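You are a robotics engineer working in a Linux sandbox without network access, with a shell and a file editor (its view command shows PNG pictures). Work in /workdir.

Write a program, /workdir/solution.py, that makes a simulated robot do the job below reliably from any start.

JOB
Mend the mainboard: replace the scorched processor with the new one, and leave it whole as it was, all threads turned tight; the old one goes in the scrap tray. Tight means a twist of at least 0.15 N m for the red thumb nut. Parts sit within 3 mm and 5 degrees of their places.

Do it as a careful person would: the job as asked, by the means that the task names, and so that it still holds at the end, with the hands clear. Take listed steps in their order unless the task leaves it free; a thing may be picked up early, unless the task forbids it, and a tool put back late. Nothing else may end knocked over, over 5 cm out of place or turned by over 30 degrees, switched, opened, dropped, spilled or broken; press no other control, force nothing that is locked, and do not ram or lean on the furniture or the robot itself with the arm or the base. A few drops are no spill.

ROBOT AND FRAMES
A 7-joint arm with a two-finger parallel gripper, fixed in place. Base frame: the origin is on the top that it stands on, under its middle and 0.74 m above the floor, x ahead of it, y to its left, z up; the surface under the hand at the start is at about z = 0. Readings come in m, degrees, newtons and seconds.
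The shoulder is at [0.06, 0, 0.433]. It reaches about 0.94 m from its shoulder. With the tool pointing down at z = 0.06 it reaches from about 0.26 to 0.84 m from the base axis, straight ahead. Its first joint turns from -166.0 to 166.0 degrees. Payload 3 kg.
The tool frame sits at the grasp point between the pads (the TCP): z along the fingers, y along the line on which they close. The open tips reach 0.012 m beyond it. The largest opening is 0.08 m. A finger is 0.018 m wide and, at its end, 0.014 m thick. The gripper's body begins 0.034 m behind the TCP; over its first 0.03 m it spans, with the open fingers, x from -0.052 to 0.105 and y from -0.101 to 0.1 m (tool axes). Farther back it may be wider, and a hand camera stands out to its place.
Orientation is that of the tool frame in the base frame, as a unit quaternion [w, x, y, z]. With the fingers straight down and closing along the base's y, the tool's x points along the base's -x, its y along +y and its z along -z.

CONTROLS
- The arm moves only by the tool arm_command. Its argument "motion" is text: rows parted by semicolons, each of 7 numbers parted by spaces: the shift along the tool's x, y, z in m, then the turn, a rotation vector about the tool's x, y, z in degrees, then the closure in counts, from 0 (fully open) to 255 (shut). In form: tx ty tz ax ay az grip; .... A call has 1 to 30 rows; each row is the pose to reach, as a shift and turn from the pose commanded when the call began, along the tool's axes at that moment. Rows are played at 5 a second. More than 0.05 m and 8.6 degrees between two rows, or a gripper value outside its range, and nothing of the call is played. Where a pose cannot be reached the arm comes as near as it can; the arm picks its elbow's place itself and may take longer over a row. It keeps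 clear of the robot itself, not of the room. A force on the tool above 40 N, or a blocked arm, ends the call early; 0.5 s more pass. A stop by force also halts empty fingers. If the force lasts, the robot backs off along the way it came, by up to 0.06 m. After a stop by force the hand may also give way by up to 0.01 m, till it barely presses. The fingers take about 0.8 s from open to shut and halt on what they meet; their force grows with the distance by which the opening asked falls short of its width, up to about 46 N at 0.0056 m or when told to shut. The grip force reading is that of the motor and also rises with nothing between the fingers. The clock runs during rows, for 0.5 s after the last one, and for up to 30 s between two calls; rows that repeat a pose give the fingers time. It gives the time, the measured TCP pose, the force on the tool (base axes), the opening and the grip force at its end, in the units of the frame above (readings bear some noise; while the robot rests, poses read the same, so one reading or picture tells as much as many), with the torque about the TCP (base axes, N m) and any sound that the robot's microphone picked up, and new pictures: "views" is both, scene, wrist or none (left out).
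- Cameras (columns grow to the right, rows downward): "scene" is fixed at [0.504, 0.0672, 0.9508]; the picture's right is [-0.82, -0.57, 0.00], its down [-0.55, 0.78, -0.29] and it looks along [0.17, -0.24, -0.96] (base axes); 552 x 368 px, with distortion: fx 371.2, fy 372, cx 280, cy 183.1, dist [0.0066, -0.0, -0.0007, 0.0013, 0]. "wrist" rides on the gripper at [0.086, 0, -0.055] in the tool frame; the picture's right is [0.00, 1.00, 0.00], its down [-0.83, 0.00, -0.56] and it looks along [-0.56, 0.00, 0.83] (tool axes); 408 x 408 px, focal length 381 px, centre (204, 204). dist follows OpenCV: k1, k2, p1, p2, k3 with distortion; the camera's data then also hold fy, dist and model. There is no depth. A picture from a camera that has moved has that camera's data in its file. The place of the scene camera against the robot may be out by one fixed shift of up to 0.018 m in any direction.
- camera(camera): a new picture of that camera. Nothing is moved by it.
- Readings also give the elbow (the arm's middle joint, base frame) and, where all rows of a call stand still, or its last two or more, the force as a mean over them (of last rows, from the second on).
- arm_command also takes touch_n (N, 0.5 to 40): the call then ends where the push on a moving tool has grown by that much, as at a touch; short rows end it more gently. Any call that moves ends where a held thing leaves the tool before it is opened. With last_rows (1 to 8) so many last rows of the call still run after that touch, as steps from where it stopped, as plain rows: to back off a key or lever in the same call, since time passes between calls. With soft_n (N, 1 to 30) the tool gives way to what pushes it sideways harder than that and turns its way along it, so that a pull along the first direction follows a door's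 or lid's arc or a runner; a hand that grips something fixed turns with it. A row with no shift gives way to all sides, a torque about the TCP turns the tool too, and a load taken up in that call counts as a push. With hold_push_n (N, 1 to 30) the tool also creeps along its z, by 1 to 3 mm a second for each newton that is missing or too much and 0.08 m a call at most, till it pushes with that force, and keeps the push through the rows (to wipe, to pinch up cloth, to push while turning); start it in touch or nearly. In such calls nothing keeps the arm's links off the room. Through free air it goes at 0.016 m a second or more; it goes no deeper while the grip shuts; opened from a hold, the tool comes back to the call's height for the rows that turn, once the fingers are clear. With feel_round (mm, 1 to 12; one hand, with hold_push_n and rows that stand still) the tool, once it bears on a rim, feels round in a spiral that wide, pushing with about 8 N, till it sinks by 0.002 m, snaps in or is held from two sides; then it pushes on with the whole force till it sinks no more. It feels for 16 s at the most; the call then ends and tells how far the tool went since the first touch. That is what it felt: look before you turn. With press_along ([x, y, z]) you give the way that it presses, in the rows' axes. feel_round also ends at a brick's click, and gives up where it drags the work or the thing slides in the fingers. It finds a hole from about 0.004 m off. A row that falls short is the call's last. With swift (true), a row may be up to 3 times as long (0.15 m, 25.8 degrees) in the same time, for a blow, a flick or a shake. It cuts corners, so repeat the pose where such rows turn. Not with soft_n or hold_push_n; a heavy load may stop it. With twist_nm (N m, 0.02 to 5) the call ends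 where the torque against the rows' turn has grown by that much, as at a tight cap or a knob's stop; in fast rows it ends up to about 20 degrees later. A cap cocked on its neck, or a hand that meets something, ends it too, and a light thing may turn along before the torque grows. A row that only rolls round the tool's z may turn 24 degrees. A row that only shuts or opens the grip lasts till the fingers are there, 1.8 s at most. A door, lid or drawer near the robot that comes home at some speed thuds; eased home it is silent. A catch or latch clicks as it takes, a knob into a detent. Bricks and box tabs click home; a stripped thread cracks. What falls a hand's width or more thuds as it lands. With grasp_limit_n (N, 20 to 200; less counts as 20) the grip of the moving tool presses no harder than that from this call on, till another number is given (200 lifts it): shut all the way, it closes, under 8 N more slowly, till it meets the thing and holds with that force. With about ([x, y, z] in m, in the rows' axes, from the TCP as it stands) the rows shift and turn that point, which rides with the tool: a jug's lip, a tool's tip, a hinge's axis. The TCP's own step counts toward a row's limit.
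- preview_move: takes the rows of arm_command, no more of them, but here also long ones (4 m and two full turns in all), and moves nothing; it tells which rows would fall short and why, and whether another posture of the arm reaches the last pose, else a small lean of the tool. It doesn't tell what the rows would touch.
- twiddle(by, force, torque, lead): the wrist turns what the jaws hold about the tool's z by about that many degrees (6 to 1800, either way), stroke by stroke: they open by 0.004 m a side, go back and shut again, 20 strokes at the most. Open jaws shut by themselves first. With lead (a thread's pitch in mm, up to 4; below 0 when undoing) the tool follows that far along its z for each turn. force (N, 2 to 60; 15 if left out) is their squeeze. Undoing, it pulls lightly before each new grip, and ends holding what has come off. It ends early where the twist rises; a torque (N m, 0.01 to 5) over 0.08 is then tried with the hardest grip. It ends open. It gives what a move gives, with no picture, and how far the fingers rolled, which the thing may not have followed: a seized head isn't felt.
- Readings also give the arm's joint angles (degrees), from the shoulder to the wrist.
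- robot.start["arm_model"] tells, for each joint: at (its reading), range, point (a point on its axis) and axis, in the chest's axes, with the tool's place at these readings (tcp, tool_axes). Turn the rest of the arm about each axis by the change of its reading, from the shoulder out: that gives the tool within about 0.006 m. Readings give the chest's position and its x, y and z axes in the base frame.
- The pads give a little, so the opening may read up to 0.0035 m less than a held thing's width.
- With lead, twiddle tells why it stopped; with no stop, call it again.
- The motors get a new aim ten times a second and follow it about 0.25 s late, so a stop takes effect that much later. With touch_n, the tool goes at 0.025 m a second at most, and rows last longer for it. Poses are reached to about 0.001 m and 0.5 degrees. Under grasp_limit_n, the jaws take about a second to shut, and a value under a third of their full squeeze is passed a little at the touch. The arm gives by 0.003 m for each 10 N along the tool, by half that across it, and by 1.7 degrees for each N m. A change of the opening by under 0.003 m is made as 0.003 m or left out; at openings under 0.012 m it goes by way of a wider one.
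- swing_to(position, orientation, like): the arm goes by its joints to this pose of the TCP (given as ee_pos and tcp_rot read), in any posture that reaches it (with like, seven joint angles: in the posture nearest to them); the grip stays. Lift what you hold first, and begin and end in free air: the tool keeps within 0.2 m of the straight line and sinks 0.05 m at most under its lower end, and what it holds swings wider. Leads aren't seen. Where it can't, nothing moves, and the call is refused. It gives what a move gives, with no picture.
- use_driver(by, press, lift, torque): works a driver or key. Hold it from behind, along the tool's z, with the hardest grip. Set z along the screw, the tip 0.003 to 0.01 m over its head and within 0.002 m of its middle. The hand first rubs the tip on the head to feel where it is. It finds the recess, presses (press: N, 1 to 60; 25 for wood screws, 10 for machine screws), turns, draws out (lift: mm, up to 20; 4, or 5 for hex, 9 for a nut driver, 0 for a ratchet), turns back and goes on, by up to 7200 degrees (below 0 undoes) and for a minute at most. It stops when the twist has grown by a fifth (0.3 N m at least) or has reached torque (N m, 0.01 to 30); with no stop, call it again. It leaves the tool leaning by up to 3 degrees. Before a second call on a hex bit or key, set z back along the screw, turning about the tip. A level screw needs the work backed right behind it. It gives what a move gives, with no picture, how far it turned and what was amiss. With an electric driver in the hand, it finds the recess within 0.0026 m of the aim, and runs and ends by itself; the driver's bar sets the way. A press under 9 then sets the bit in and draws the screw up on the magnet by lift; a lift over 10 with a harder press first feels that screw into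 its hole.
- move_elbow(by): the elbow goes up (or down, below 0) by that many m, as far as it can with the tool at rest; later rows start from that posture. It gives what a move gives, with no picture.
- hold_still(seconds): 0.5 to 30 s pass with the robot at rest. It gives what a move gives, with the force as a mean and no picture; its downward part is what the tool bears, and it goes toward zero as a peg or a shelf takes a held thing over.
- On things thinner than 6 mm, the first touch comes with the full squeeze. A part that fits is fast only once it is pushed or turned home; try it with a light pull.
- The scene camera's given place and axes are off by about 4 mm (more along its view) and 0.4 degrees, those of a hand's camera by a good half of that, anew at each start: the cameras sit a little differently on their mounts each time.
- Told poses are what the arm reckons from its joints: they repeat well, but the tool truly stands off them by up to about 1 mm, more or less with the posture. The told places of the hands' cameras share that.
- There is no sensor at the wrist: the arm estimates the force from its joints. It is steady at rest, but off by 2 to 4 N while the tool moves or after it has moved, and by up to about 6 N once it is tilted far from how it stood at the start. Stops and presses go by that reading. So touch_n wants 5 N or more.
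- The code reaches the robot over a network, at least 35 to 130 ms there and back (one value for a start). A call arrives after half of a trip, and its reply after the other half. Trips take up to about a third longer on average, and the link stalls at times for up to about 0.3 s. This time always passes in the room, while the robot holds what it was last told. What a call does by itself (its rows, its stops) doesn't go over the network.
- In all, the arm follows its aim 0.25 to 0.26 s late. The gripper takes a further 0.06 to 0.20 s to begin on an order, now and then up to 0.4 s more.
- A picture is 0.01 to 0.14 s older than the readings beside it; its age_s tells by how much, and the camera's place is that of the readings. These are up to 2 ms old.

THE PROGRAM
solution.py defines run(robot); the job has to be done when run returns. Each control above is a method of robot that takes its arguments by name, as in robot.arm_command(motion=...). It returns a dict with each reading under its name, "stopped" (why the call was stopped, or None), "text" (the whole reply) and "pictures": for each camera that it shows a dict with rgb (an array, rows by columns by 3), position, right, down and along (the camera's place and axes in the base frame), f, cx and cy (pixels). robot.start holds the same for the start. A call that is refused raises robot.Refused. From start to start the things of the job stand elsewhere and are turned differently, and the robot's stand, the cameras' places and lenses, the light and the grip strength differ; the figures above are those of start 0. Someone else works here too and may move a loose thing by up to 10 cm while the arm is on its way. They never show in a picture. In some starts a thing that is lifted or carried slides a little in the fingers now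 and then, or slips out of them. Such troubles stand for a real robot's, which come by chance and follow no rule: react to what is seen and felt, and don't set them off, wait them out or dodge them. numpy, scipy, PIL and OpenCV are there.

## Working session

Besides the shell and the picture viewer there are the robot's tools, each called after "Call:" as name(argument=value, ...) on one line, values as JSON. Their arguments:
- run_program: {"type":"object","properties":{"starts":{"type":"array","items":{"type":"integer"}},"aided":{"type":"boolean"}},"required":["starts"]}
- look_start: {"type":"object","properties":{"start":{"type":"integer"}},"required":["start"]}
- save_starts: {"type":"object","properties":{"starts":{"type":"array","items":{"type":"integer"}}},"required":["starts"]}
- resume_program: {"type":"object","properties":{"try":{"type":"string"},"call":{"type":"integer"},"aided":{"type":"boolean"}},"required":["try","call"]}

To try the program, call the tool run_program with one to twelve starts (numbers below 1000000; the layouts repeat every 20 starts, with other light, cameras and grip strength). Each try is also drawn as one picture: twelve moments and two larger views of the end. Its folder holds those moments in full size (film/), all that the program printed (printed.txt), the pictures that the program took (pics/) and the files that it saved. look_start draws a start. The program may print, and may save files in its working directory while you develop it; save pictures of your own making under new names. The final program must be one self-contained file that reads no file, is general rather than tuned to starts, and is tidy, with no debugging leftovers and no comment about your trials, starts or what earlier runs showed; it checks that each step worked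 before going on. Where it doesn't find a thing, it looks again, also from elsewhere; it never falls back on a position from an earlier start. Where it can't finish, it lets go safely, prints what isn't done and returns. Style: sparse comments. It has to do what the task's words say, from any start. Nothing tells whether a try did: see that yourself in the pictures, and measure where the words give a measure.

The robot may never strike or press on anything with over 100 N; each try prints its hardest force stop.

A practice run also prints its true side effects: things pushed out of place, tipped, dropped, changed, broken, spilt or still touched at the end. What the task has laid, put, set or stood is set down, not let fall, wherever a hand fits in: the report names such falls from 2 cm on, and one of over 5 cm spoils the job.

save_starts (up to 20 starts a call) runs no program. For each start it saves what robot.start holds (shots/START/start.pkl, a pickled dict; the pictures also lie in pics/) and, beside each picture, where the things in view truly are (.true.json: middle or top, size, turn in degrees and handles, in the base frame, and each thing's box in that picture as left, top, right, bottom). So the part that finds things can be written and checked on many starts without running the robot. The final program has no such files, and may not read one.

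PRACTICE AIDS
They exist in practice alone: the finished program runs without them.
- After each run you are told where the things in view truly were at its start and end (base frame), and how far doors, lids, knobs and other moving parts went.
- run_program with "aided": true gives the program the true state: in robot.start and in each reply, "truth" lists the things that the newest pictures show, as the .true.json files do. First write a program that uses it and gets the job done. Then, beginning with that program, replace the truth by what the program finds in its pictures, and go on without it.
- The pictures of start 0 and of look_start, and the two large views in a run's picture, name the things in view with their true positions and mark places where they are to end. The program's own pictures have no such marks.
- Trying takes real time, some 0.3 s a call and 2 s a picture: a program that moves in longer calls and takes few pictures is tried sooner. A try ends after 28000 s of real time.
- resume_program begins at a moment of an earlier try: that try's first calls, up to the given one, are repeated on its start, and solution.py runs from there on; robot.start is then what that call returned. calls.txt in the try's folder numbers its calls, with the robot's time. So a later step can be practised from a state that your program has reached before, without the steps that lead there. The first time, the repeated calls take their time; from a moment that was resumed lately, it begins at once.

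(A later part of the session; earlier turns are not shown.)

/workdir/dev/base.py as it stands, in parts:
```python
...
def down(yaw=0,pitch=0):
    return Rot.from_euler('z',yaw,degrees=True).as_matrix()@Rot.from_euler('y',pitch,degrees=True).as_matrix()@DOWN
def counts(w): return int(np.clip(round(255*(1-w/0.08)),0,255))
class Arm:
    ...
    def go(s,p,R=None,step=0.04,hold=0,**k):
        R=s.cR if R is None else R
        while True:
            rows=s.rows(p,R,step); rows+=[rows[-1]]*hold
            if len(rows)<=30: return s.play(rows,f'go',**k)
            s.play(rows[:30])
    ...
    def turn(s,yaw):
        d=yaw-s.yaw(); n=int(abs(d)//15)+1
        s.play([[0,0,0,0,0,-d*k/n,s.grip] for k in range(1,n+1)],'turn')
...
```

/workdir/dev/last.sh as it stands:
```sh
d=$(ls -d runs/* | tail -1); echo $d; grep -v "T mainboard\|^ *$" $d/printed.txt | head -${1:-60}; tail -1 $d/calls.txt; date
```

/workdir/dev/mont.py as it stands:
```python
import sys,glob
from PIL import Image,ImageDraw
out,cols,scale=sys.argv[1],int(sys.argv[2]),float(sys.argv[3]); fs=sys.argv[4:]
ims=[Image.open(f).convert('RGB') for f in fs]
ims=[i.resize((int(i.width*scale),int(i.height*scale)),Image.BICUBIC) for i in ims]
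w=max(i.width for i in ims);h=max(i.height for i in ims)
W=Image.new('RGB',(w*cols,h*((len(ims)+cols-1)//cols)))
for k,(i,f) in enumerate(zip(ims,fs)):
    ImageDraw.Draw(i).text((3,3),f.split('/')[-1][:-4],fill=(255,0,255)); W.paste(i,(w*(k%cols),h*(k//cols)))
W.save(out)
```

```bash
cd /workdir; . dev/last.sh 200 | grep -v "^go |" ; . dev/last.sh 200 | grep "^go |" | cut -c1-60 | tail -24;  d=$(ls -d runs/* | tail -1); ls $d/pics/*wrist.png | tail -28 | xargs -n1 basename | tr '\n' ' '
```

```text
runs/008_start14
jaws 0{'grasp_limit_n': 30} |t 443.3 p [ 529.7 -253.6   46.3] err [-0.3 -1.   0.3] e [-0.1  0.3 -0.1] F [0.2, 1.5, 2.0] T [0.09, 0.01, 0.16] w 0.052 25.2 | mean force: [0.25, 1.51, 2.0]
go{'touch_n': 5} |t 451.7 p [ 390.6 -120.9   19.9] err [ 0.6 -0.9  7.9] e [-0.1  0.2 -0.1] F [0.9, 0.1, 1.2] T [0.22, 0.07, 0.02] w 0.052 25.0 | stopped in row 12: the force on the tool changed by as much as was asked; the commanded po
jaws 0.08 |t 452.9 p [ 390.6 -120.9   19.8] err [ 0.   0.  -0.1] e [-0.1  0.2 -0.1] F [0.6, 0.2, 1.5] T [0.22, 0.08, 0.02] w 0.0798 0.0 | mean force: [0.58, -0.03, 1.41]
go{'touch_n': 5} |t 462.8 p [ 530.1 -252.1   33.9] err [-0.   0.6 10.7] e [ 0.1  0.2 -0.1] F [0.4, 0.5, 1.9] T [0.04, -0.01, 0.19] w 0.0462 0.0 | stopped in row 14: the force on the tool changed by as much as was asked; the commanded po
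jaws 0{'grasp_limit_n': 20} |t 465.0 p [ 529.8 -252.4   35. ] err [-0.3 -0.3  0.1] e [ 0.1  0.2 -0.1] F [0.2, 0.4, 1.3] T [0.14, -0.01, 0.09] w 0.0366 20.6 | mean force: [0.29, 0.43, 1.15]
    T scorched processor [0.53, -0.252, 0.036] -180.0 0 [0.034, 0.039]
go{'touch_n': 5} |t 475.4 p [ 371.2 -260.    16.4] err [ 0.2  0.  11.4] e [68.7  0.  -0. ] F [-1.0, 1.4, 1.7] T [0.01, -0.15, 0.14] w 0.0366 20.7 | stopped in row 17: the force on the tool changed by as much as was asked; the commanded po
jaws 0.046 |t 476.3 p [ 371.2 -260.    16.4] err [0. 0. 0.] e [68.7  0.  -0. ] F [-0.7, 1.1, 1.3] T [0.01, -0.12, 0.14] w 0.0465 0.0 | mean force: [-0.9, 1.17, 1.36]
    T scorched processor [0.372, -0.26, 0.007] -112.0 0 [0.004, 0.009]
go{'touch_n': 5} |t 496.6 p [625.4 -85.3  23.2] err [-0.4  1.6  0.6] e [ 0.2  0.1 -0.1] F [-0.4, 0.4, 2.2] T [0.03, -0.13, 0.15] w 0.0465 0.0 | 
jaws 0{'grasp_limit_n': 20} |t 498.3 p [624.9 -85.7  22.8] err [-0.9  1.2  0.2] e [ 0.2 -0.  -0.1] F [-0.5, 0.4, 1.7] T [0.08, -0.01, 0.25] w 0.0368 20.7 | mean force: [-0.38, 0.53, 2.01]
    T processor [0.53, -0.253, 0.035] -180.0 0 [0.032, 0.037]
go{'touch_n': 5} |t 506.5 p [ 530.  -253.1   34.1] err [-0.4  0.7 10.3] e [ 0.2 -0.  -0.1] F [-0.5, 1.4, 1.9] T [0.16, 0.02, 0.03] w 0.0368 20.9 | stopped in row 8: the force on the tool changed by as much as was asked; the commanded pos
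    T processor [0.53, -0.253, 0.029] -180.0 0 [0.026, 0.032]
jaws 0.044 |t 507.5 p [ 530.  -253.2   34.1] err [ 0.  -0.1  0. ] e [ 0.2 -0.  -0.1] F [-0.2, 1.0, 1.9] T [0.2, 0.05, 0.02] w 0.0439 0.1 | mean force: [-0.28, 1.0, 1.93]
    T processor [0.53, -0.252, 0.024] -180.0 0 [0.022, 0.027]
jaws 0{'grasp_limit_n': 30} |t 515.7 p [ 390.1 -120.    19.6] err [ 0.4 -0.1 -0.7] e [ 0.2 -0.  -0.1] F [0.3, 0.4, 2.0] T [0.15, 0.01, 0.1] w 0.052 24.8 | mean force: [0.23, 0.31, 2.0]
go{'touch_n': 5} |t 524.2 p [ 530.3 -253.2   46.3] err [ 0.3 -0.6  5.3] e [ 0.2 -0.  -0.1] F [-0.4, 1.1, 1.0] T [0.01, 0.0, 0.0] w 0.052 25.2 | stopped in row 21: the force on the tool changed by as much as was asked; the commanded po
    T processor [0.53, -0.252, 0.024] -180.0 0 [0.022, 0.027]
    T finned cooler [0.531, -0.253, 0.04] -180.0 0 [0.026, 0.053]
    T red thumb nut [0.539, -0.101, 0.019] -9.0 0 [0.0, 0.038]
    T red thumb nut [0.479, -0.1, 0.019] 172.0 0 [0.0, 0.038]
jaws 0.08 |t 525.4 p [ 530.2 -253.2   46.2] err [-0.1  0.  -0.1] e [ 0.2 -0.  -0.1] F [0.0, 1.3, 0.8] T [-0.02, 0.02, 0.01] w 0.0798 0.0 | mean force: [-0.07, 1.11, 0.82]
jaws 0{'grasp_limit_n': 30} |t 534.2 p [ 479.5 -100.1   34.6] err [ 0.1  0.9 -0.6] e [ 0.1 -0.1 -0.2] F [-0.5, 0.2, 1.2] T [0.26, -0.04, 0.02] w 0.0212 25.3 | mean force: [-0.35, -0.1, 1.02]
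go{'touch_n': 5} |t 542.6 p [ 479.9 -252.5   70.6] err [-0.3  1.   5.1] e [ 0.1 -0.1 -0.2] F [-0.1, 0.7, 1.6] T [0.08, -0.01, 0.05] w 0.0212 24.6 | stopped in row 13: the force on the tool changed by as much as was asked; the commanded po
    T red thumb nut [0.539, -0.101, 0.019] -9.0 0 [0.0, 0.038]
    T red thumb nut [0.48, -0.252, 0.055] 172.0 0 [0.036, 0.074]
twiddle{'by': 1800, 'lead': 0.7, 'force': 20, 'torque': 0.22} |t 606.2 p [ 479.8 -253.    68.1] err [-0.1 -0.5 -2.5] e [179.3  -0.2   0.5] F [0.4, 0.0, -0.1] T [0.08, 0.05, 0.01] w 0.0343 0.0 | mean force: [0.38, -0.07, 0.0] | fingers rolled: 1080.0 | strokes: 7
    T red thumb nut [0.539, -0.101, 0.019] -9.0 0 [0.0, 0.038]
    T red thumb nut [0.48, -0.253, 0.053] 171.0 0 [0.034, 0.072]
twiddle{'by': 1800, 'lead': 0.7, 'force': 20, 'torque': 0.22} |t 667.6 p [ 480.3 -253.3   65.9] err [ 0.5 -0.3 -2.2] e [178.6  -0.1  -0.2] F [0.1, 2.0, -0.1] T [-0.12, -0.05, 0.04] w 0.0343 0.2 | mean force: [0.09, 1.87, -0.18] | fingers rolled: 900.0 | strokes: 6
    T red thumb nut [0.539, -0.101, 0.019] -9.0 0 [0.0, 0.038]
    T red thumb nut [0.48, -0.253, 0.051] -9.0 0 [0.032, 0.07]
twiddle{'by': 1800, 'lead': 0.7, 'force': 20, 'torque': 0.22} |t 734.2 p [ 478.5 -252.3   66.1] err [-1.8  1.   0.2] e [-65.3  -0.3  -0.4] F [-0.2, 0.2, 0.0] T [0.12, -0.11, -0.15] w 0.0338 0.0 | mean force: [-0.12, 0.33, 0.09] | fingers rolled: 646.0 | strokes: 7 | stopped: the twist at the wrist rose to the torque asked for
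    T red thumb nut [0.539, -0.101, 0.019] -9.0 0 [0.0, 0.038]
    T red thumb nut [0.478, -0.252, 0.049] 59.0 0 [0.03, 0.069]
time: 734.2
ee_pos: [0.4785, -0.2523, 0.0661]
tcp_rot: [0.004, 0.54, 0.842, -0.002]
force: [-0.2, 0.2, 0.0]
mean force: [-0.12, 0.33, 0.09]
torque: [0.12, -0.11, -0.15]
width: 0.0338
gripper_force: 0.0
joint angles: [-16.6, 37.6, -9.4, 132.5, 29.6, 11.2, 12.3]
elbow: [0.303, -0.086, 0.634]
chest position: [0.0001, 0.0002, 0.433]
chest axes: [[1.0, 0.0, 0.0], [0.0, 1.0, 0.0], [0.0, 0.0, 1.0]]
fingers rolled: 646.0
strokes: 7
stopped: the twist at the wrist rose to the torque asked for
154 734.3 s camera
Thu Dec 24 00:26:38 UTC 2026
go |t 499.3 p [624.9 -85.8  72.6] err [-0.9  1.1 -0. ] e [ 0
go |t 500.9 p [ 529.5 -251.6   70.3] err [-0.5  1.   0.3] e 
go |t 502.0 p [ 530.  -252.    40.1] err [0.  0.6 0.1] e [ 0
go |t 502.8 p [ 529.6 -252.8   40.3] err [-0.4  0.4  0.4] e 
go |t 503.5 p [ 530.  -251.8   39.8] err [-0.4  1.2  0.2] e 
go |t 504.3 p [ 530.3 -253.2   39.5] err [-0.1  0.6 -0.3] e 
go |t 508.8 p [ 530.2 -252.4   69.8] err [ 0.2  0.2 -0.2] e 
go |t 510.4 p [ 390.1 -119.5   89.9] err [ 0.1  0.5 -0.1] e 
go |t 512.6 p [ 390.3 -120.1   19.7] err [ 0.3 -0.1 -0.3] e 
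go |t 513.4 p [ 390.1 -120.    19.6] err [ 0.4 -0.1 -0.7] e 
go |t 516.7 p [ 390.1 -119.6   89.5] err [ 0.1  0.4 -0.5] e 
go |t 518.2 p [ 530.3 -252.6   89.9] err [ 0.3  0.  -0.1] e 
go |t 519.4 p [ 530.2 -252.7   62.6] err [ 0.2 -0.1 -0.4] e 
go |t 526.4 p [ 529.4 -252.2   99.8] err [-0.6  0.4 -0.2] e 
go |t 527.9 p [478.8 -99.8 100.2] err [-0.7  0.5  0.2] e [-0
go |t 529.9 p [ 479.3 -100.    34.5] err [-0.2  0.3 -0.5] e 
go |t 530.6 p [479.3 -99.8  35.7] err [-0.4  0.8  0.2] e [-0
go |t 531.4 p [ 480.  -100.4   34.6] err [ 0.1  0.7 -0.2] e 
go |t 532.2 p [ 480.1 -100.4   34.8] err [ 0.7  0.6 -0.4] e 
go |t 535.2 p [479.4 -99.7  99.4] err [-0.6  0.3 -0.6] e [ 0
go |t 536.6 p [ 479.7 -251.7  100.1] err [-0.3  0.9  0.1] e 
go |t 537.7 p [ 479.4 -251.8   79.8] err [-0.6  0.8 -0.2] e 
go |t 538.5 p [ 480.4 -252.5   79.7] err [-0.2  0.9 -0.5] e 
go |t 539.4 p [ 479.9 -252.8   80. ] err [-0.3  0.7 -0.5] e 
075_wrist.png 085_wrist.png 092_wrist.png 096_wrist.png 098_wrist.png 100_wrist.png 103_wrist.png 107_wrist.png 109_wrist.png 111_wrist.png 113_wrist.png 116_wrist.png 118_wrist.png 123_wrist.png 126_wrist.png 133_wrist.png 135_wrist.png 138_wrist.png 144_wrist.png 147_wrist.png 149_wrist.png 151_wrist.png 160_wrist.png 166_wrist.png 168_wrist.png 171_wrist.png 174_wrist.png 177_wrist.png 
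```

```bash
cd /workdir; d=runs/008_start14; python3 dev/mont.py pics/m.png 4 1.1 $(for i in 092 096 098 103 107 109 111 126 135 144 149 160 166 168 171 177; do echo $d/pics/${i}_wrist.png; done); ls $d/film
```

```text
00_440s.png
01_464s.png
02_464s.png
03_488s.png
04_516s.png
05_516s.png
06_606s.png
07_606s.png
08_668s.png
09_734s.png
10_734s.png
11_734s.png
```

View /workdir/pics/m.png

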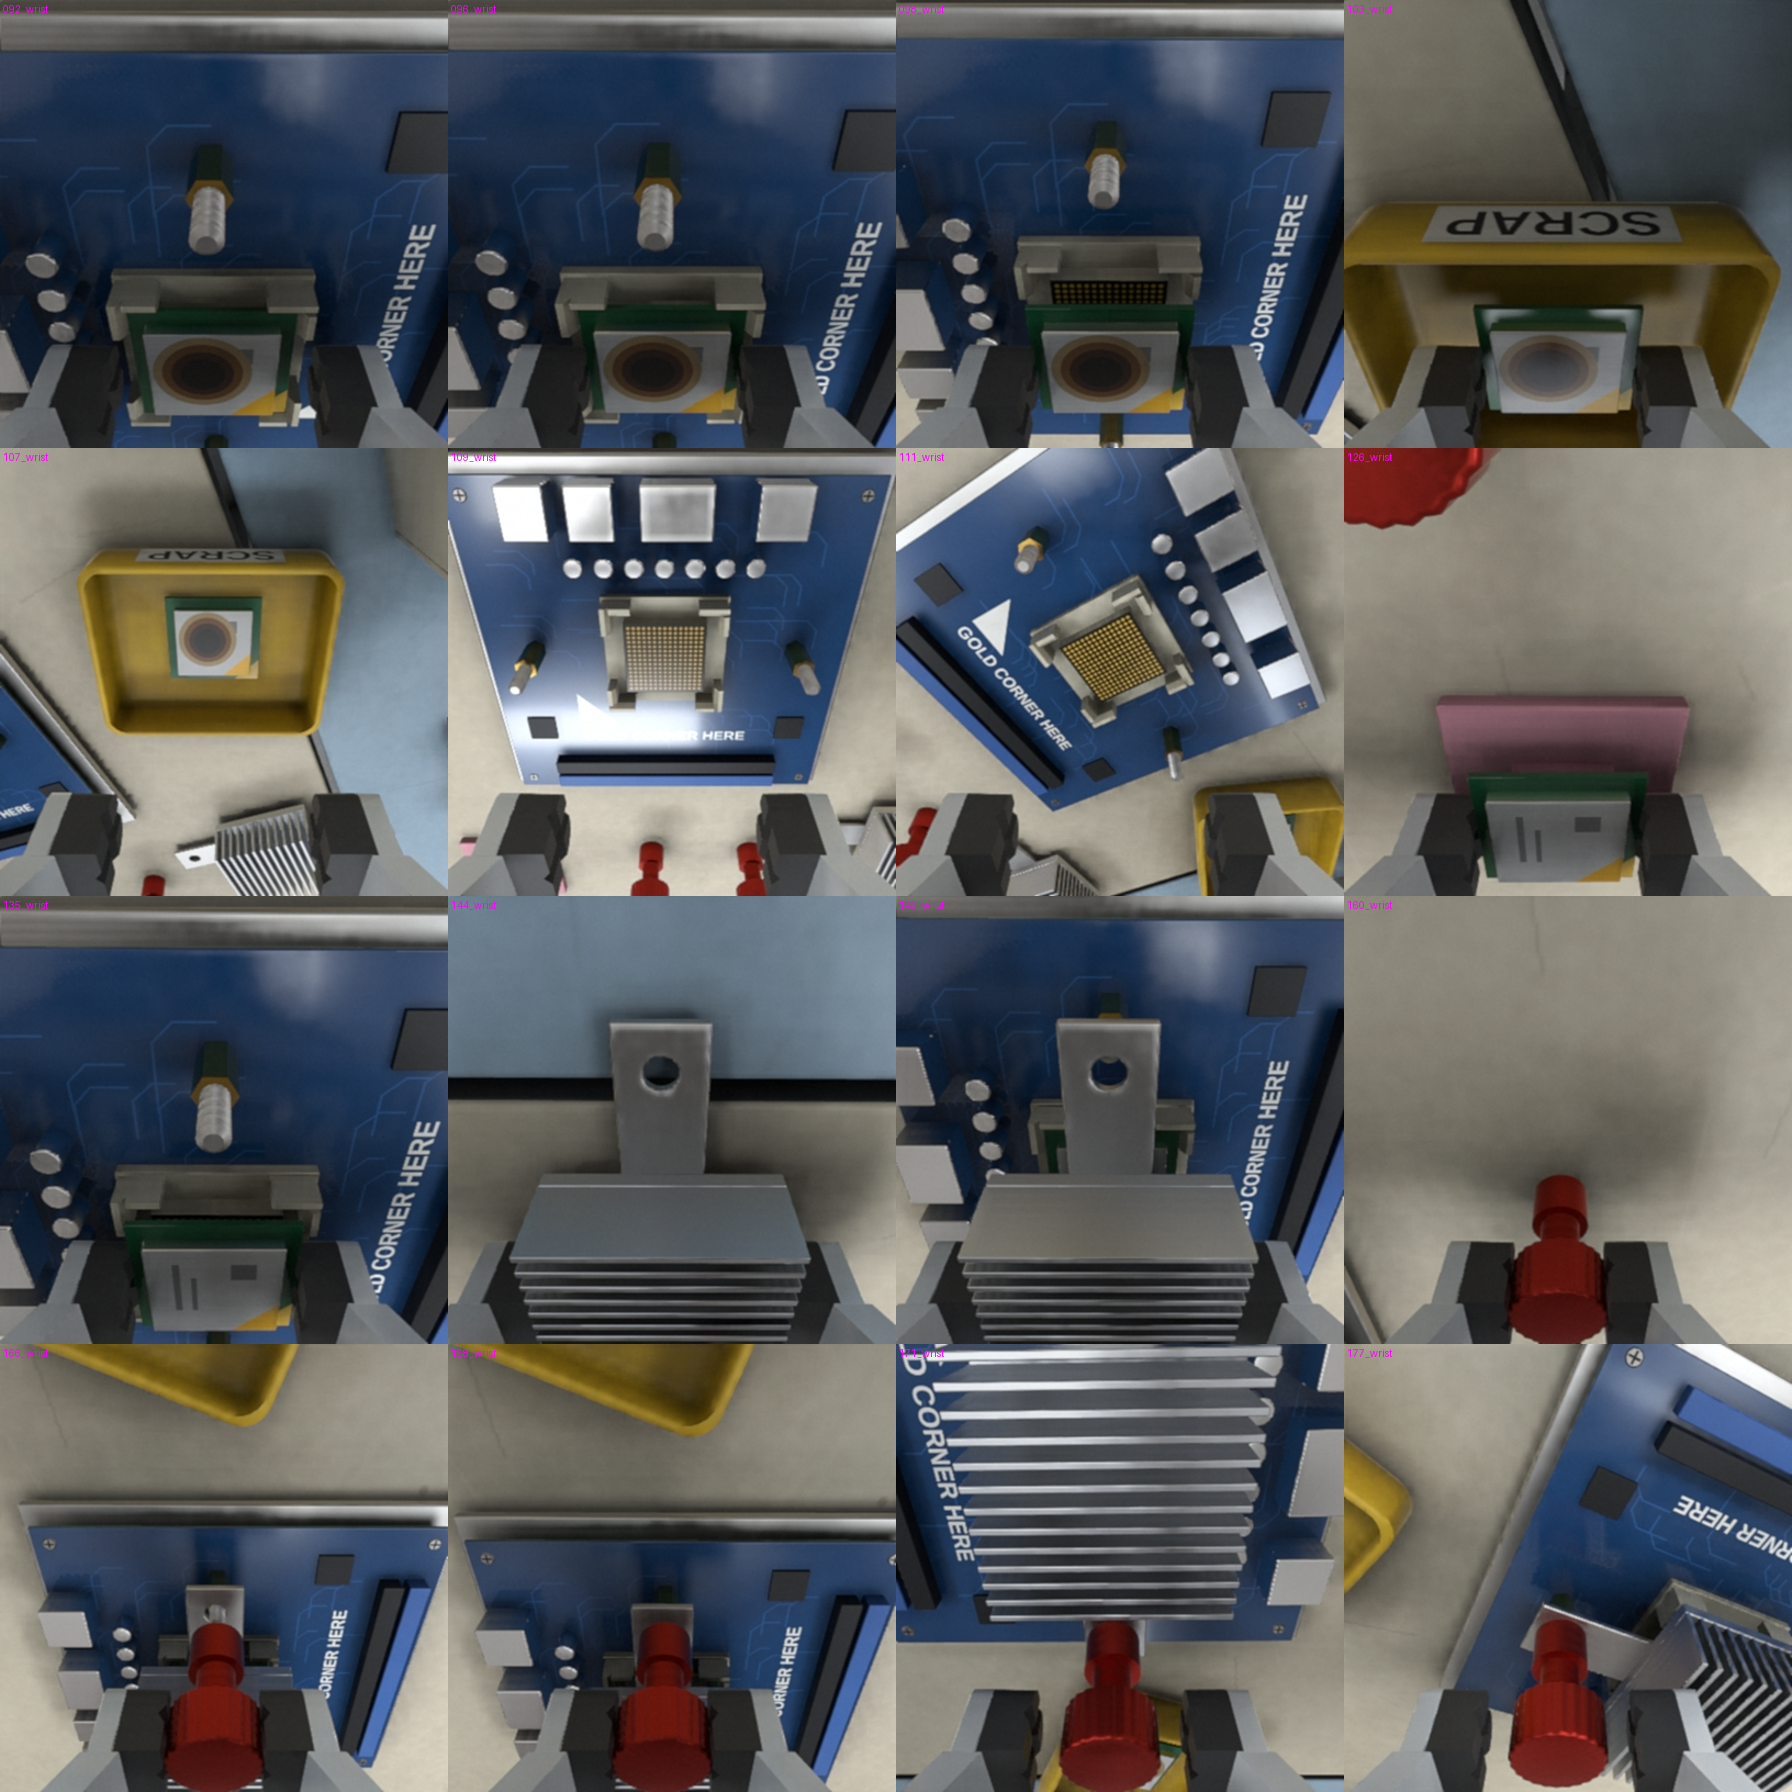

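View /workdir/runs/008_start14/film.png

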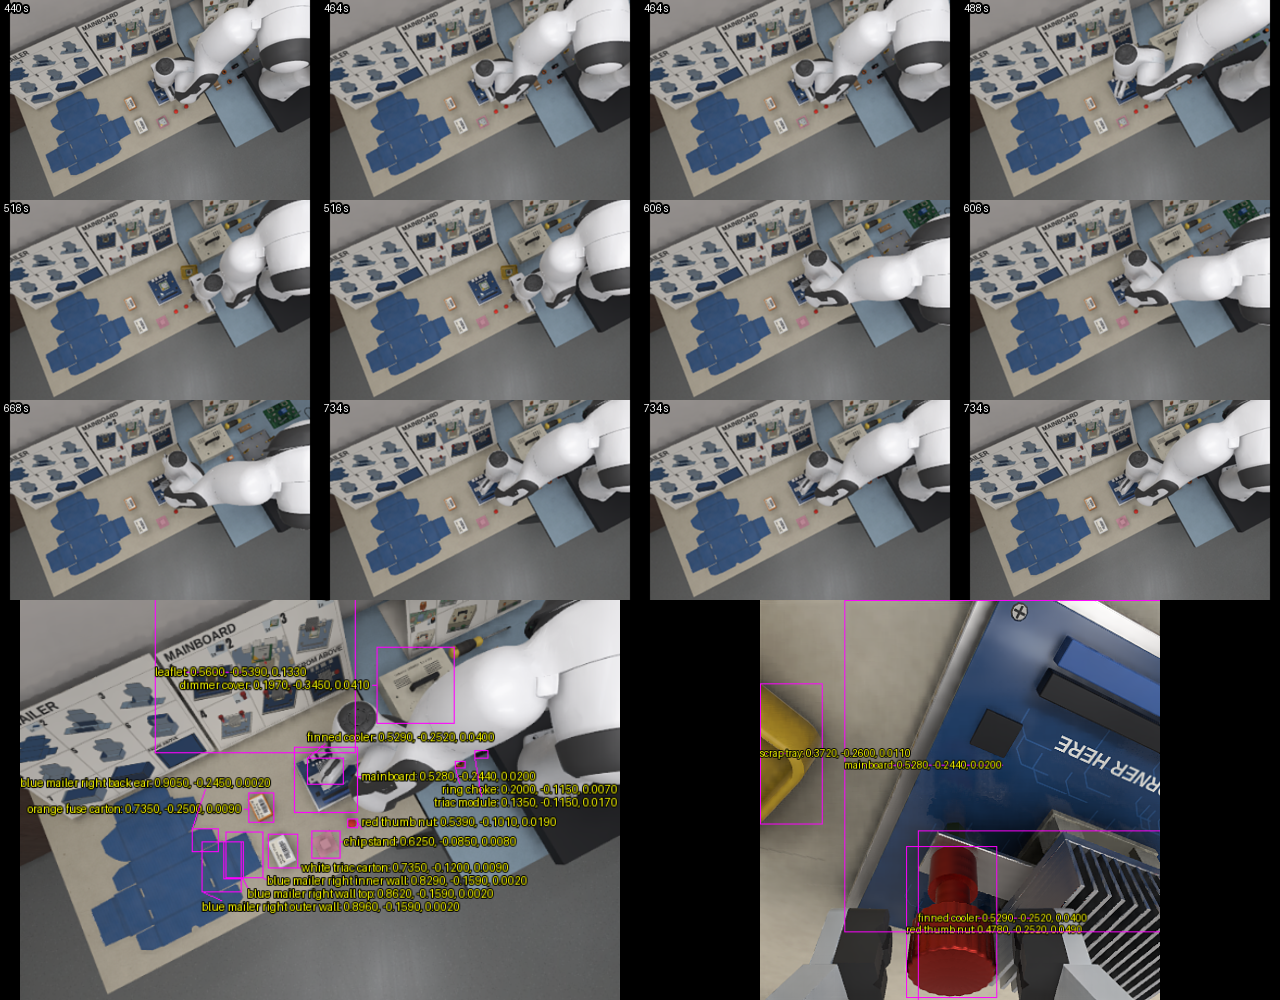

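```bash
cd /workdir; cat dev/base.py > solution.py; cat >> solution.py <<'E'
def run(robot):
    a=Arm(robot,0)
    T={}
    log=[]
    def upd():
        for t in a.truth:
            if 'centre' in t:
                if t['name'] in T and t['name']!='red thumb nut' and t['name'] in('processor','finned cooler','scrap tray','chip stand') and np.abs(np.subtract(T[t['name']],t['centre'])).max()>0.002: print('MOVED',t)
                T[t['name']]=t['centre']
    def pic(c='wrist'):
        p=a.pic(c); upd(); log.append(dict(cam=list(map(float,p['position'])),p=a.last['ee_pos'],q=a.last['tcp_rot'],w=a.last['width'],j=a.last['joint angles'],truth=a.truth))
    upd()
    X,Y=T['finned cooler'][:2]
    a.go([X-0.05,Y+0.08,0.30],down()); pic()
    for y in (0,-90,0,90,150):
        if y==0: a.go([X,Y,0.14],down())
        else: a.turn(y)
        pic(); print(a.last['joint angles'])
    a.turn(0)
    a.grip=counts(0.04)
    for s in(-1,1):
        a.go([X+s*0.05,Y,0.1],down()); pic()
    c=T['processor']
    a.go([c[0],c[1],0.1],down()); pic()
    a.go([c[0],c[1],0.07],down(90)); pic(); print(a.last['joint angles'])
    a.go([c[0],c[1],0.1]); a.turn(-90)
    a.go([c[0],c[1],0.07],down(-90)); pic(); print(a.last['joint angles'])
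    a.go([c[0],c[1],0.12]);
    c=T['scrap tray']
    a.go([c[0],c[1],0.12],down()); pic()
    json.dump(log,open('log.json','w'))
    print('\n'*3000)
E
```

```text
(no output)
```

Call:
run_program(starts=[10,19,4,17,7,8], aided=true)

```text
start 10: the program ran to its end; ended at 31 s after 28 calls; force stops 0; side effects: none; picture: runs/009_start10/film.png
truly, at the start (base frame, m): processor middle [0.575, -0.085, 0.018], turned 180.0 degrees; finned cooler middle [0.48, -0.253, 0.04], turned -180.0 degrees; red thumb nut middle [0.53, -0.253, 0.051], turned -180.0 degrees; red thumb nut middle [0.43, -0.253, 0.051], turned -180.0 degrees; scrap tray top [0.416, -0.091, 0.004], turned -125.0 degrees; leaflet middle [0.51, -0.539, 0.133], turned 180.0 degrees; dimmer cover middle [0.147, -0.345, 0.041], turned 180.0 degrees; mainboard middle [0.48, -0.245, 0.02], turned -180.0 degrees; cartridge fuse middle [0.22, -0.163, 0.011], turned -180.0 degrees; fuse rest middle [0.22, -0.14, 0.005], turned 180.0 degrees; ring choke middle [0.15, -0.175, 0.007], turned -180.0 degrees; cartridge fuse middle [0.22, -0.119, 0.011], turned -180.0 degrees; orange relay middle [0.085, -0.227, 0.014], turned 180.0 degrees; scrap tray middle [0.416, -0.091, 0.011], turned -125.0 degrees; triac module middle [0.085, -0.175, 0.017], turned 180.0 degrees; ring choke middle [0.15, -0.115, 0.007], turned -180.0 degrees
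truly, at the end (base frame, m): processor middle [0.575, -0.085, 0.018], turned 180.0 degrees; finned cooler middle [0.48, -0.253, 0.04], turned -180.0 degrees; red thumb nut middle [0.53, -0.253, 0.051], turned -180.0 degrees; red thumb nut middle [0.43, -0.253, 0.051], turned -180.0 degrees; scrap tray top [0.416, -0.091, 0.004], turned -125.0 degrees; scrap tray middle [0.416, -0.091, 0.011], turned -125.0 degrees; chip stand middle [0.575, -0.085, 0.008], turned 180.0 degrees; mainboard middle [0.48, -0.245, 0.02], turned -180.0 degrees; cartridge fuse middle [0.22, -0.119, 0.011], turned -180.0 degrees; fuse rest middle [0.22, -0.14, 0.005], turned 180.0 degrees; white triac carton middle [0.685, -0.12, 0.009], turned -90.0 degrees; orange fuse carton middle [0.685, -0.25, 0.009], turned -90.0 degrees; blue mailer right inner wall middle [0.779, -0.159, 0.002], turned to 0.0 degrees (shut 90.0, open 0.0); blue mailer right wall top middle [0.812, -0.159, 0.002], turned to 0.0 degrees (shut 90.0, open 0.0)
truly, parts that move: blue mailer right inner wall turns from 90 (shut) to 0 (open) degrees: 0 at the start, 0 to 0 on the way, 0 at the end; blue mailer right wall top turns from 90 (shut) to 0 (open) degrees: 0 at the start, 0 to 0 on the way, 0 at the end; blue mailer right back ear turns from 90 (shut) to 0 (open) degrees: 0 at the start, 0 to 0 on the way, 0 at the end; blue mailer right front ear turns from 90 (shut) to 0 (open) degrees: -0 at the start, -0 to -0 on the way, -0 at the end; blue mailer right outer wall turns from 90 (shut) to 0 (open) degrees: -0 at the start, -0 to -0 on the way, -0 at the end

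start 19: the program ran to its end; ended at 35 s after 28 calls; force stops 0; side effects: none; picture: runs/009_start19/film.png
truly, at the start (base frame, m): processor middle [0.775, -0.185, 0.018], turned 180.0 degrees; finned cooler middle [0.68, -0.353, 0.04], turned -180.0 degrees; red thumb nut middle [0.73, -0.353, 0.051], turned -180.0 degrees; red thumb nut middle [0.63, -0.353, 0.051], turned -180.0 degrees; scrap tray top [0.599, -0.201, 0.004], turned 176.0 degrees; cover screw middle [0.135, -0.447, 0.012], turned 180.0 degrees; screw rack middle [0.115, -0.447, 0.006], turned 180.0 degrees; cross screwdriver middle [0.115, -0.5, 0.015], turned -180.0 degrees; dimmer cover middle [0.347, -0.445, 0.041], turned 180.0 degrees; leaflet middle [0.115, -0.639, 0.133], turned 180.0 degrees; orange relay middle [0.285, -0.327, 0.014], turned 180.0 degrees; dimmer chassis middle [0.115, -0.306, 0.029], turned 180.0 degrees; triac module middle [0.285, -0.275, 0.017], turned 180.0 degrees; triac module middle [0.285, -0.215, 0.017], turned 180.0 degrees; ring choke middle [0.35, -0.275, 0.007], turned -180.0 degrees; ring choke middle [0.35, -0.215, 0.007], turned -180.0 degrees
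truly, at the end (base frame, m): processor middle [0.775, -0.185, 0.018], turned 180.0 degrees; finned cooler middle [0.68, -0.353, 0.04], turned -180.0 degrees; red thumb nut middle [0.73, -0.353, 0.051], turned -180.0 degrees; red thumb nut middle [0.63, -0.353, 0.051], turned -180.0 degrees; scrap tray top [0.599, -0.201, 0.004], turned 176.0 degrees; scrap tray middle [0.599, -0.201, 0.011], turned 176.0 degrees; mainboard middle [0.68, -0.345, 0.02], turned -180.0 degrees; chip stand middle [0.775, -0.185, 0.008], turned 180.0 degrees; fuse rest middle [0.42, -0.24, 0.005], turned 180.0 degrees; white triac carton middle [0.885, -0.22, 0.009], turned -90.0 degrees; orange fuse carton middle [0.885, -0.35, 0.009], turned -90.0 degrees; dimmer cover middle [0.347, -0.445, 0.041], turned 180.0 degrees; blue mailer right inner wall middle [0.979, -0.259, 0.002], turned to 0.0 degrees (shut 90.0, open 0.0); blue mailer right wall top middle [1.012, -0.259, 0.002], turned to 0.0 degrees (shut 90.0, open 0.0); leaflet middle [0.71, -0.639, 0.133], turned 180.0 degrees
truly, parts that move: blue mailer right inner wall turns from 90 (shut) to 0 (open) degrees: 0 at the start, 0 to 0 on the way, 0 at the end; blue mailer right wall top turns from 90 (shut) to 0 (open) degrees: 0 at the start, 0 to 0 on the way, 0 at the end; blue mailer right back ear turns from 90 (shut) to 0 (open) degrees: 0 at the start, 0 to 0 on the way, 0 at the end; blue mailer right front ear turns from 90 (shut) to 0 (open) degrees: -0 at the start, -0 to -0 on the way, -0 at the end; blue mailer right outer wall turns from 90 (shut) to 0 (open) degrees: -0 at the start, -0 to -0 on the way, -0 at the end

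start 4: the program ran to its end; ended at 34 s after 28 calls; force stops 0; side effects: none; picture: runs/009_start4/film.png
truly, at the start (base frame, m): processor middle [0.675, -0.085, 0.018], turned 180.0 degrees; finned cooler middle [0.58, -0.253, 0.04], turned -180.0 degrees; red thumb nut middle [0.63, -0.253, 0.051], turned -180.0 degrees; red thumb nut middle [0.53, -0.253, 0.051], turned -180.0 degrees; scrap tray top [0.51, -0.09, 0.004], turned 78.0 degrees; dimmer cover middle [0.247, -0.345, 0.041], turned 180.0 degrees; orange relay middle [0.185, -0.227, 0.014], turned 180.0 degrees; ring choke middle [0.25, -0.175, 0.007], turned -180.0 degrees; cartridge fuse middle [0.32, -0.163, 0.011], turned -180.0 degrees; triac module middle [0.185, -0.175, 0.017], turned 180.0 degrees; fuse rest middle [0.32, -0.14, 0.005], turned 180.0 degrees; cartridge fuse middle [0.32, -0.119, 0.011], turned -180.0 degrees; ring choke middle [0.25, -0.115, 0.007], turned -180.0 degrees; screw rack middle [0.015, -0.347, 0.006], turned 180.0 degrees; triac module middle [0.185, -0.115, 0.017], turned 180.0 degrees; leaflet middle [0.61, -0.539, 0.133], turned 180.0 degrees
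truly, at the end (base frame, m): processor middle [0.675, -0.085, 0.018], turned 180.0 degrees; finned cooler middle [0.58, -0.253, 0.04], turned -180.0 degrees; red thumb nut middle [0.63, -0.253, 0.051], turned -180.0 degrees; red thumb nut middle [0.53, -0.253, 0.051], turned -180.0 degrees; scrap tray top [0.51, -0.09, 0.004], turned 78.0 degrees; scrap tray middle [0.51, -0.09, 0.011], turned 78.0 degrees; chip stand middle [0.675, -0.085, 0.008], turned 180.0 degrees; mainboard middle [0.58, -0.245, 0.02], turned -180.0 degrees; white triac carton middle [0.785, -0.12, 0.009], turned -90.0 degrees; orange fuse carton middle [0.785, -0.25, 0.009], turned -90.0 degrees; dimmer cover middle [0.247, -0.345, 0.041], turned 180.0 degrees; blue mailer right inner wall middle [0.879, -0.159, 0.002], turned to 0.0 degrees (shut 90.0, open 0.0); blue mailer right wall top middle [0.912, -0.159, 0.002], turned to 0.0 degrees (shut 90.0, open 0.0)
truly, parts that move: blue mailer right inner wall turns from 90 (shut) to 0 (open) degrees: 0 at the start, 0 to 0 on the way, 0 at the end; blue mailer right wall top turns from 90 (shut) to 0 (open) degrees: 0 at the start, 0 to 0 on the way, 0 at the end; blue mailer right back ear turns from 90 (shut) to 0 (open) degrees: 0 at the start, 0 to 0 on the way, 0 at the end; blue mailer right front ear turns from 90 (shut) to 0 (open) degrees: -0 at the start, -0 to -0 on the way, -0 at the end; blue mailer right outer wall turns from 90 (shut) to 0 (open) degrees: -0 at the start, -0 to -0 on the way, -0 at the end

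start 17: the program ran to its end; ended at 32 s after 28 calls; force stops 0; side effects: none; picture: runs/009_start17/film.png
truly, at the start (base frame, m): processor middle [0.725, -0.135, 0.018], turned 180.0 degrees; finned cooler middle [0.63, -0.303, 0.04], turned -180.0 degrees; red thumb nut middle [0.68, -0.303, 0.051], turned -180.0 degrees; red thumb nut middle [0.58, -0.303, 0.051], turned -180.0 degrees; scrap tray top [0.591, -0.126, 0.004], turned 121.0 degrees; dimmer cover middle [0.297, -0.395, 0.041], turned 180.0 degrees; orange relay middle [0.235, -0.277, 0.014], turned 180.0 degrees; leaflet middle [0.065, -0.589, 0.133], turned 180.0 degrees; triac module middle [0.235, -0.225, 0.017], turned 180.0 degrees; cross screwdriver middle [0.065, -0.45, 0.015], turned -180.0 degrees; ring choke middle [0.3, -0.225, 0.007], turned -180.0 degrees; cartridge fuse middle [0.37, -0.213, 0.011], turned -180.0 degrees; screw rack middle [0.065, -0.397, 0.006], turned 180.0 degrees; fuse rest middle [0.37, -0.19, 0.005], turned 180.0 degrees; triac module middle [0.235, -0.165, 0.017], turned 180.0 degrees; cartridge fuse middle [0.37, -0.169, 0.011], turned -180.0 degrees
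truly, at the end (base frame, m): processor middle [0.725, -0.135, 0.018], turned 180.0 degrees; finned cooler middle [0.63, -0.303, 0.04], turned -180.0 degrees; red thumb nut middle [0.68, -0.303, 0.051], turned -180.0 degrees; red thumb nut middle [0.58, -0.303, 0.051], turned -180.0 degrees; scrap tray top [0.591, -0.126, 0.004], turned 121.0 degrees; scrap tray middle [0.591, -0.126, 0.011], turned 121.0 degrees; chip stand middle [0.725, -0.135, 0.008], turned 180.0 degrees; mainboard middle [0.63, -0.295, 0.02], turned -180.0 degrees; fuse rest middle [0.37, -0.19, 0.005], turned 180.0 degrees; white triac carton middle [0.835, -0.17, 0.009], turned -90.0 degrees; orange fuse carton middle [0.835, -0.3, 0.009], turned -90.0 degrees; blue mailer right inner wall middle [0.929, -0.209, 0.002], turned to 0.0 degrees (shut 90.0, open 0.0); blue mailer right wall top middle [0.962, -0.209, 0.002], turned to 0.0 degrees (shut 90.0, open 0.0); dimmer cover middle [0.297, -0.395, 0.041], turned 180.0 degrees; blue mailer right outer wall middle [0.996, -0.209, 0.002], turned to -0.0 degrees (shut 90.0, open 0.0); blue mailer right front ear middle [1.005, -0.123, 0.002], turned to -0.0 degrees (shut 90.0, open 0.0)
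truly, parts that move: blue mailer right inner wall turns from 90 (shut) to 0 (open) degrees: 0 at the start, 0 to 0 on the way, 0 at the end; blue mailer right wall top turns from 90 (shut) to 0 (open) degrees: 0 at the start, 0 to 0 on the way, 0 at the end; blue mailer right back ear turns from 90 (shut) to 0 (open) degrees: 0 at the start, 0 to 0 on the way, 0 at the end; blue mailer right front ear turns from 90 (shut) to 0 (open) degrees: -0 at the start, -0 to -0 on the way, -0 at the end; blue mailer right outer wall turns from 90 (shut) to 0 (open) degrees: -0 at the start, -0 to -0 on the way, -0 at the end

start 7: the program ran to its end; ended at 32 s after 28 calls; force stops 0; side effects: none; picture: runs/009_start7/film.png
truly, at the start (base frame, m): processor middle [0.675, -0.085, 0.018], turned 180.0 degrees; finned cooler middle [0.58, -0.253, 0.04], turned -180.0 degrees; red thumb nut middle [0.63, -0.253, 0.051], turned -180.0 degrees; red thumb nut middle [0.53, -0.253, 0.051], turned -180.0 degrees; scrap tray top [0.566, -0.08, 0.004], turned -173.0 degrees; dimmer cover middle [0.247, -0.345, 0.041], turned 180.0 degrees; orange relay middle [0.185, -0.227, 0.014], turned 180.0 degrees; cartridge fuse middle [0.32, -0.163, 0.011], turned -180.0 degrees; ring choke middle [0.25, -0.175, 0.007], turned -180.0 degrees; triac module middle [0.185, -0.175, 0.017], turned 180.0 degrees; fuse rest middle [0.32, -0.14, 0.005], turned 180.0 degrees; cartridge fuse middle [0.32, -0.119, 0.011], turned -180.0 degrees; ring choke middle [0.25, -0.115, 0.007], turned -180.0 degrees; triac module middle [0.185, -0.115, 0.017], turned 180.0 degrees; mainboard middle [0.58, -0.245, 0.02], turned -180.0 degrees; dimmer chassis middle [0.015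, -0.206, 0.029], turned 180.0 degrees
truly, at the end (base frame, m): processor middle [0.675, -0.085, 0.018], turned 180.0 degrees; finned cooler middle [0.58, -0.253, 0.04], turned -180.0 degrees; red thumb nut middle [0.63, -0.253, 0.051], turned -180.0 degrees; red thumb nut middle [0.53, -0.253, 0.051], turned -180.0 degrees; scrap tray top [0.566, -0.08, 0.004], turned -173.0 degrees; scrap tray middle [0.566, -0.08, 0.011], turned -173.0 degrees; chip stand middle [0.675, -0.085, 0.008], turned 180.0 degrees; mainboard middle [0.58, -0.245, 0.02], turned -180.0 degrees; white triac carton middle [0.785, -0.12, 0.009], turned -90.0 degrees; orange fuse carton middle [0.785, -0.25, 0.009], turned -90.0 degrees; blue mailer right inner wall middle [0.879, -0.159, 0.002], turned to 0.0 degrees (shut 90.0, open 0.0); blue mailer right wall top middle [0.912, -0.159, 0.002], turned to 0.0 degrees (shut 90.0, open 0.0); blue mailer right outer wall middle [0.946, -0.159, 0.002], turned to -0.0 degrees (shut 90.0, open 0.0); blue mailer right front ear middle [0.955, -0.073, 0.002], turned to -0.0 degrees (shut 90.0, open 0.0); dimmer cover middle [0.247, -0.345, 0.041], turned 180.0 degrees; blue mailer right back ear middle [0.955, -0.245, 0.002], turned to 0.0 degrees (shut 90.0, open 0.0)
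truly, parts that move: blue mailer right inner wall turns from 90 (shut) to 0 (open) degrees: 0 at the start, 0 to 0 on the way, 0 at the end; blue mailer right wall top turns from 90 (shut) to 0 (open) degrees: 0 at the start, 0 to 0 on the way, 0 at the end; blue mailer right back ear turns from 90 (shut) to 0 (open) degrees: 0 at the start, 0 to 0 on the way, 0 at the end; blue mailer right front ear turns from 90 (shut) to 0 (open) degrees: -0 at the start, -0 to -0 on the way, -0 at the end; blue mailer right outer wall turns from 90 (shut) to 0 (open) degrees: -0 at the start, -0 to -0 on the way, -0 at the end

start 8: the program ran to its end; ended at 32 s after 28 calls; force stops 0; side effects: none; picture: runs/009_start8/film.png
truly, at the start (base frame, m): processor middle [0.625, -0.135, 0.018], turned 180.0 degrees; finned cooler middle [0.53, -0.303, 0.04], turned -180.0 degrees; red thumb nut middle [0.58, -0.303, 0.051], turned -180.0 degrees; red thumb nut middle [0.48, -0.303, 0.051], turned -180.0 degrees; scrap tray top [0.44, -0.144, 0.004], turned 2.0 degrees; scrap tray middle [0.44, -0.144, 0.011], turned 2.0 degrees; chip stand middle [0.625, -0.135, 0.008], turned 180.0 degrees; mainboard middle [0.53, -0.295, 0.02], turned -180.0 degrees; white triac carton middle [0.735, -0.17, 0.009], turned -90.0 degrees
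truly, at the end (base frame, m): processor middle [0.625, -0.135, 0.018], turned 180.0 degrees; finned cooler middle [0.53, -0.303, 0.04], turned -180.0 degrees; red thumb nut middle [0.58, -0.303, 0.051], turned -180.0 degrees; red thumb nut middle [0.48, -0.303, 0.051], turned -180.0 degrees; scrap tray top [0.44, -0.144, 0.004], turned 2.0 degrees; scrap tray middle [0.44, -0.144, 0.011], turned 2.0 degrees; mainboard middle [0.53, -0.295, 0.02], turned -180.0 degrees; chip stand middle [0.625, -0.135, 0.008], turned 180.0 degrees; white triac carton middle [0.735, -0.17, 0.009], turned -90.0 degrees; orange relay middle [0.135, -0.277, 0.014], turned 180.0 degrees; orange fuse carton middle [0.735, -0.3, 0.009], turned -90.0 degrees; dimmer cover middle [0.197, -0.395, 0.041], turned 180.0 degrees; blue mailer right inner wall middle [0.829, -0.209, 0.002], turned to 0.0 degrees (shut 90.0, open 0.0)
truly, parts that move: blue mailer right inner wall turns from 90 (shut) to 0 (open) degrees: 0 at the start, 0 to 0 on the way, 0 at the end; blue mailer right wall top turns from 90 (shut) to 0 (open) degrees: 0 at the start, 0 to 0 on the way, 0 at the end; blue mailer right back ear turns from 90 (shut) to 0 (open) degrees: 0 at the start, 0 to 0 on the way, 0 at the end; blue mailer right outer wall turns from 90 (shut) to 0 (open) degrees: -0 at the start, -0 to -0 on the way, -0 at the end; blue mailer right lid wing turns from 90 (shut) to 0 (open) degrees: 0 at the start, 0 to 0 on the way, 0 at the end
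```

```bash
cd /workdir; ls -d runs/*; grep -h "MOVED\|^\[" runs/0{09,10}*/printed.txt;  grep  "MOVED" runs/*/printed.txt; ls -l --time-style=full-iso runs/01*/log.json
```

```text
runs/002_start1
runs/003_start14
runs/004_start14
runs/005_start14
runs/006_start14
runs/007_start14
runs/008_start14
runs/009_start10
runs/009_start17
runs/009_start19
runs/009_start4
runs/009_start7
runs/009_start8
[-40.9, 24.6, 8.2, 137.4, -10.6, 18.7, -23.4]
[-19.8, 24.8, -9.3, 137.6, 12.7, 18.2, 49.7]
[-41.5, 24.7, 8.6, 137.6, -11.3, 18.1, -23.1]
[-59.8, 27.4, 24.3, 136.2, -32.2, 21.4, -98.0]
[-71.7, 31.1, 34.8, 134.8, -43.8, 25.2, -150.4]
[-33.5, 41.4, 18.8, 125.1, -40.4, 19.4, -70.6]
[1.2, 39.0, -7.8, 126.9, 18.9, 15.3, 66.9]
[-37.7, 42.1, 10.2, 103.5, -11.7, 35.6, -20.6]
[-20.3, 41.8, -8.0, 103.5, 9.2, 35.6, 56.4]
[-37.4, 41.9, 9.8, 103.7, -11.7, 35.3, -20.7]
[-53.3, 46.0, 26.9, 102.2, -31.0, 39.5, -99.3]
[-61.3, 49.7, 36.1, 101.6, -41.7, 42.7, -153.3]
[-32.8, 59.1, 24.2, 89.0, -33.8, 39.5, -82.3]
[-5.9, 55.2, -6.0, 90.5, 8.6, 34.8, 73.5]
[-40.9, 52.7, 14.0, 83.9, -15.6, 45.5, -21.3]
[-27.9, 51.5, -2.3, 84.2, 2.8, 44.3, 58.9]
[-41.3, 52.7, 14.5, 84.1, -16.3, 45.2, -21.1]
[-53.2, 56.9, 30.0, 83.0, -33.5, 48.9, -102.5]
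[-59.5, 60.9, 39.3, 82.0, -43.8, 52.7, -158.1]
[-33.2, 69.5, 27.2, 68.8, -34.4, 49.4, -89.3]
[-13.8, 65.1, -1.0, 70.1, 1.5, 45.0, 74.5]
[-38.2, 34.0, 11.4, 119.4, -13.8, 27.7, -16.5]
[-18.8, 33.5, -6.6, 119.6, 8.5, 27.1, 58.7]
[-38.0, 34.0, 11.3, 119.4, -13.4, 27.9, -17.0]
[-55.5, 38.1, 28.2, 117.8, -33.4, 32.1, -93.8]
[-64.8, 42.2, 37.6, 116.7, -44.1, 36.4, -147.2]
[-32.9, 52.2, 24.4, 104.0, -38.3, 32.2, -73.9]
[-1.3, 48.0, -6.2, 105.9, 10.1, 26.7, 75.5]
[-36.6, 34.0, 10.0, 119.3, -11.9, 27.8, -17.8]
[-17.0, 33.7, -8.3, 119.6, 9.9, 27.0, 57.5]
[-36.2, 34.0, 9.5, 119.2, -11.5, 27.8, -18.1]
[-54.0, 37.5, 26.6, 118.2, -32.1, 31.3, -94.5]
[-63.9, 41.7, 36.5, 117.0, -43.1, 35.3, -148.2]
[-32.1, 51.9, 23.6, 104.2, -37.4, 31.8, -74.2]
[-0.9, 48.0, -6.6, 105.9, 11.4, 26.7, 74.4]
[-6.8, 34.6, -23.8, 122.4, 28.5, 28.5, -52.4]
[9.6, 41.3, -40.0, 120.6, 47.2, 35.0, 26.2]
[-5.4, 35.0, -25.2, 122.1, 30.0, 29.1, -53.4]
[-23.9, 31.6, -8.1, 123.5, 9.5, 25.7, -129.6]
[-37.6, 31.3, 4.3, 123.8, -6.0, 24.9, -178.7]
[-9.6, 43.6, -3.3, 115.4, 6.4, 21.1, -107.9]
[21.8, 51.8, -32.5, 111.7, 52.1, 32.2, 43.0]grep: runs/010*/printed.txt: No such file or directory
ls: cannot access 'runs/01*/log.json': No such file or directory
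```

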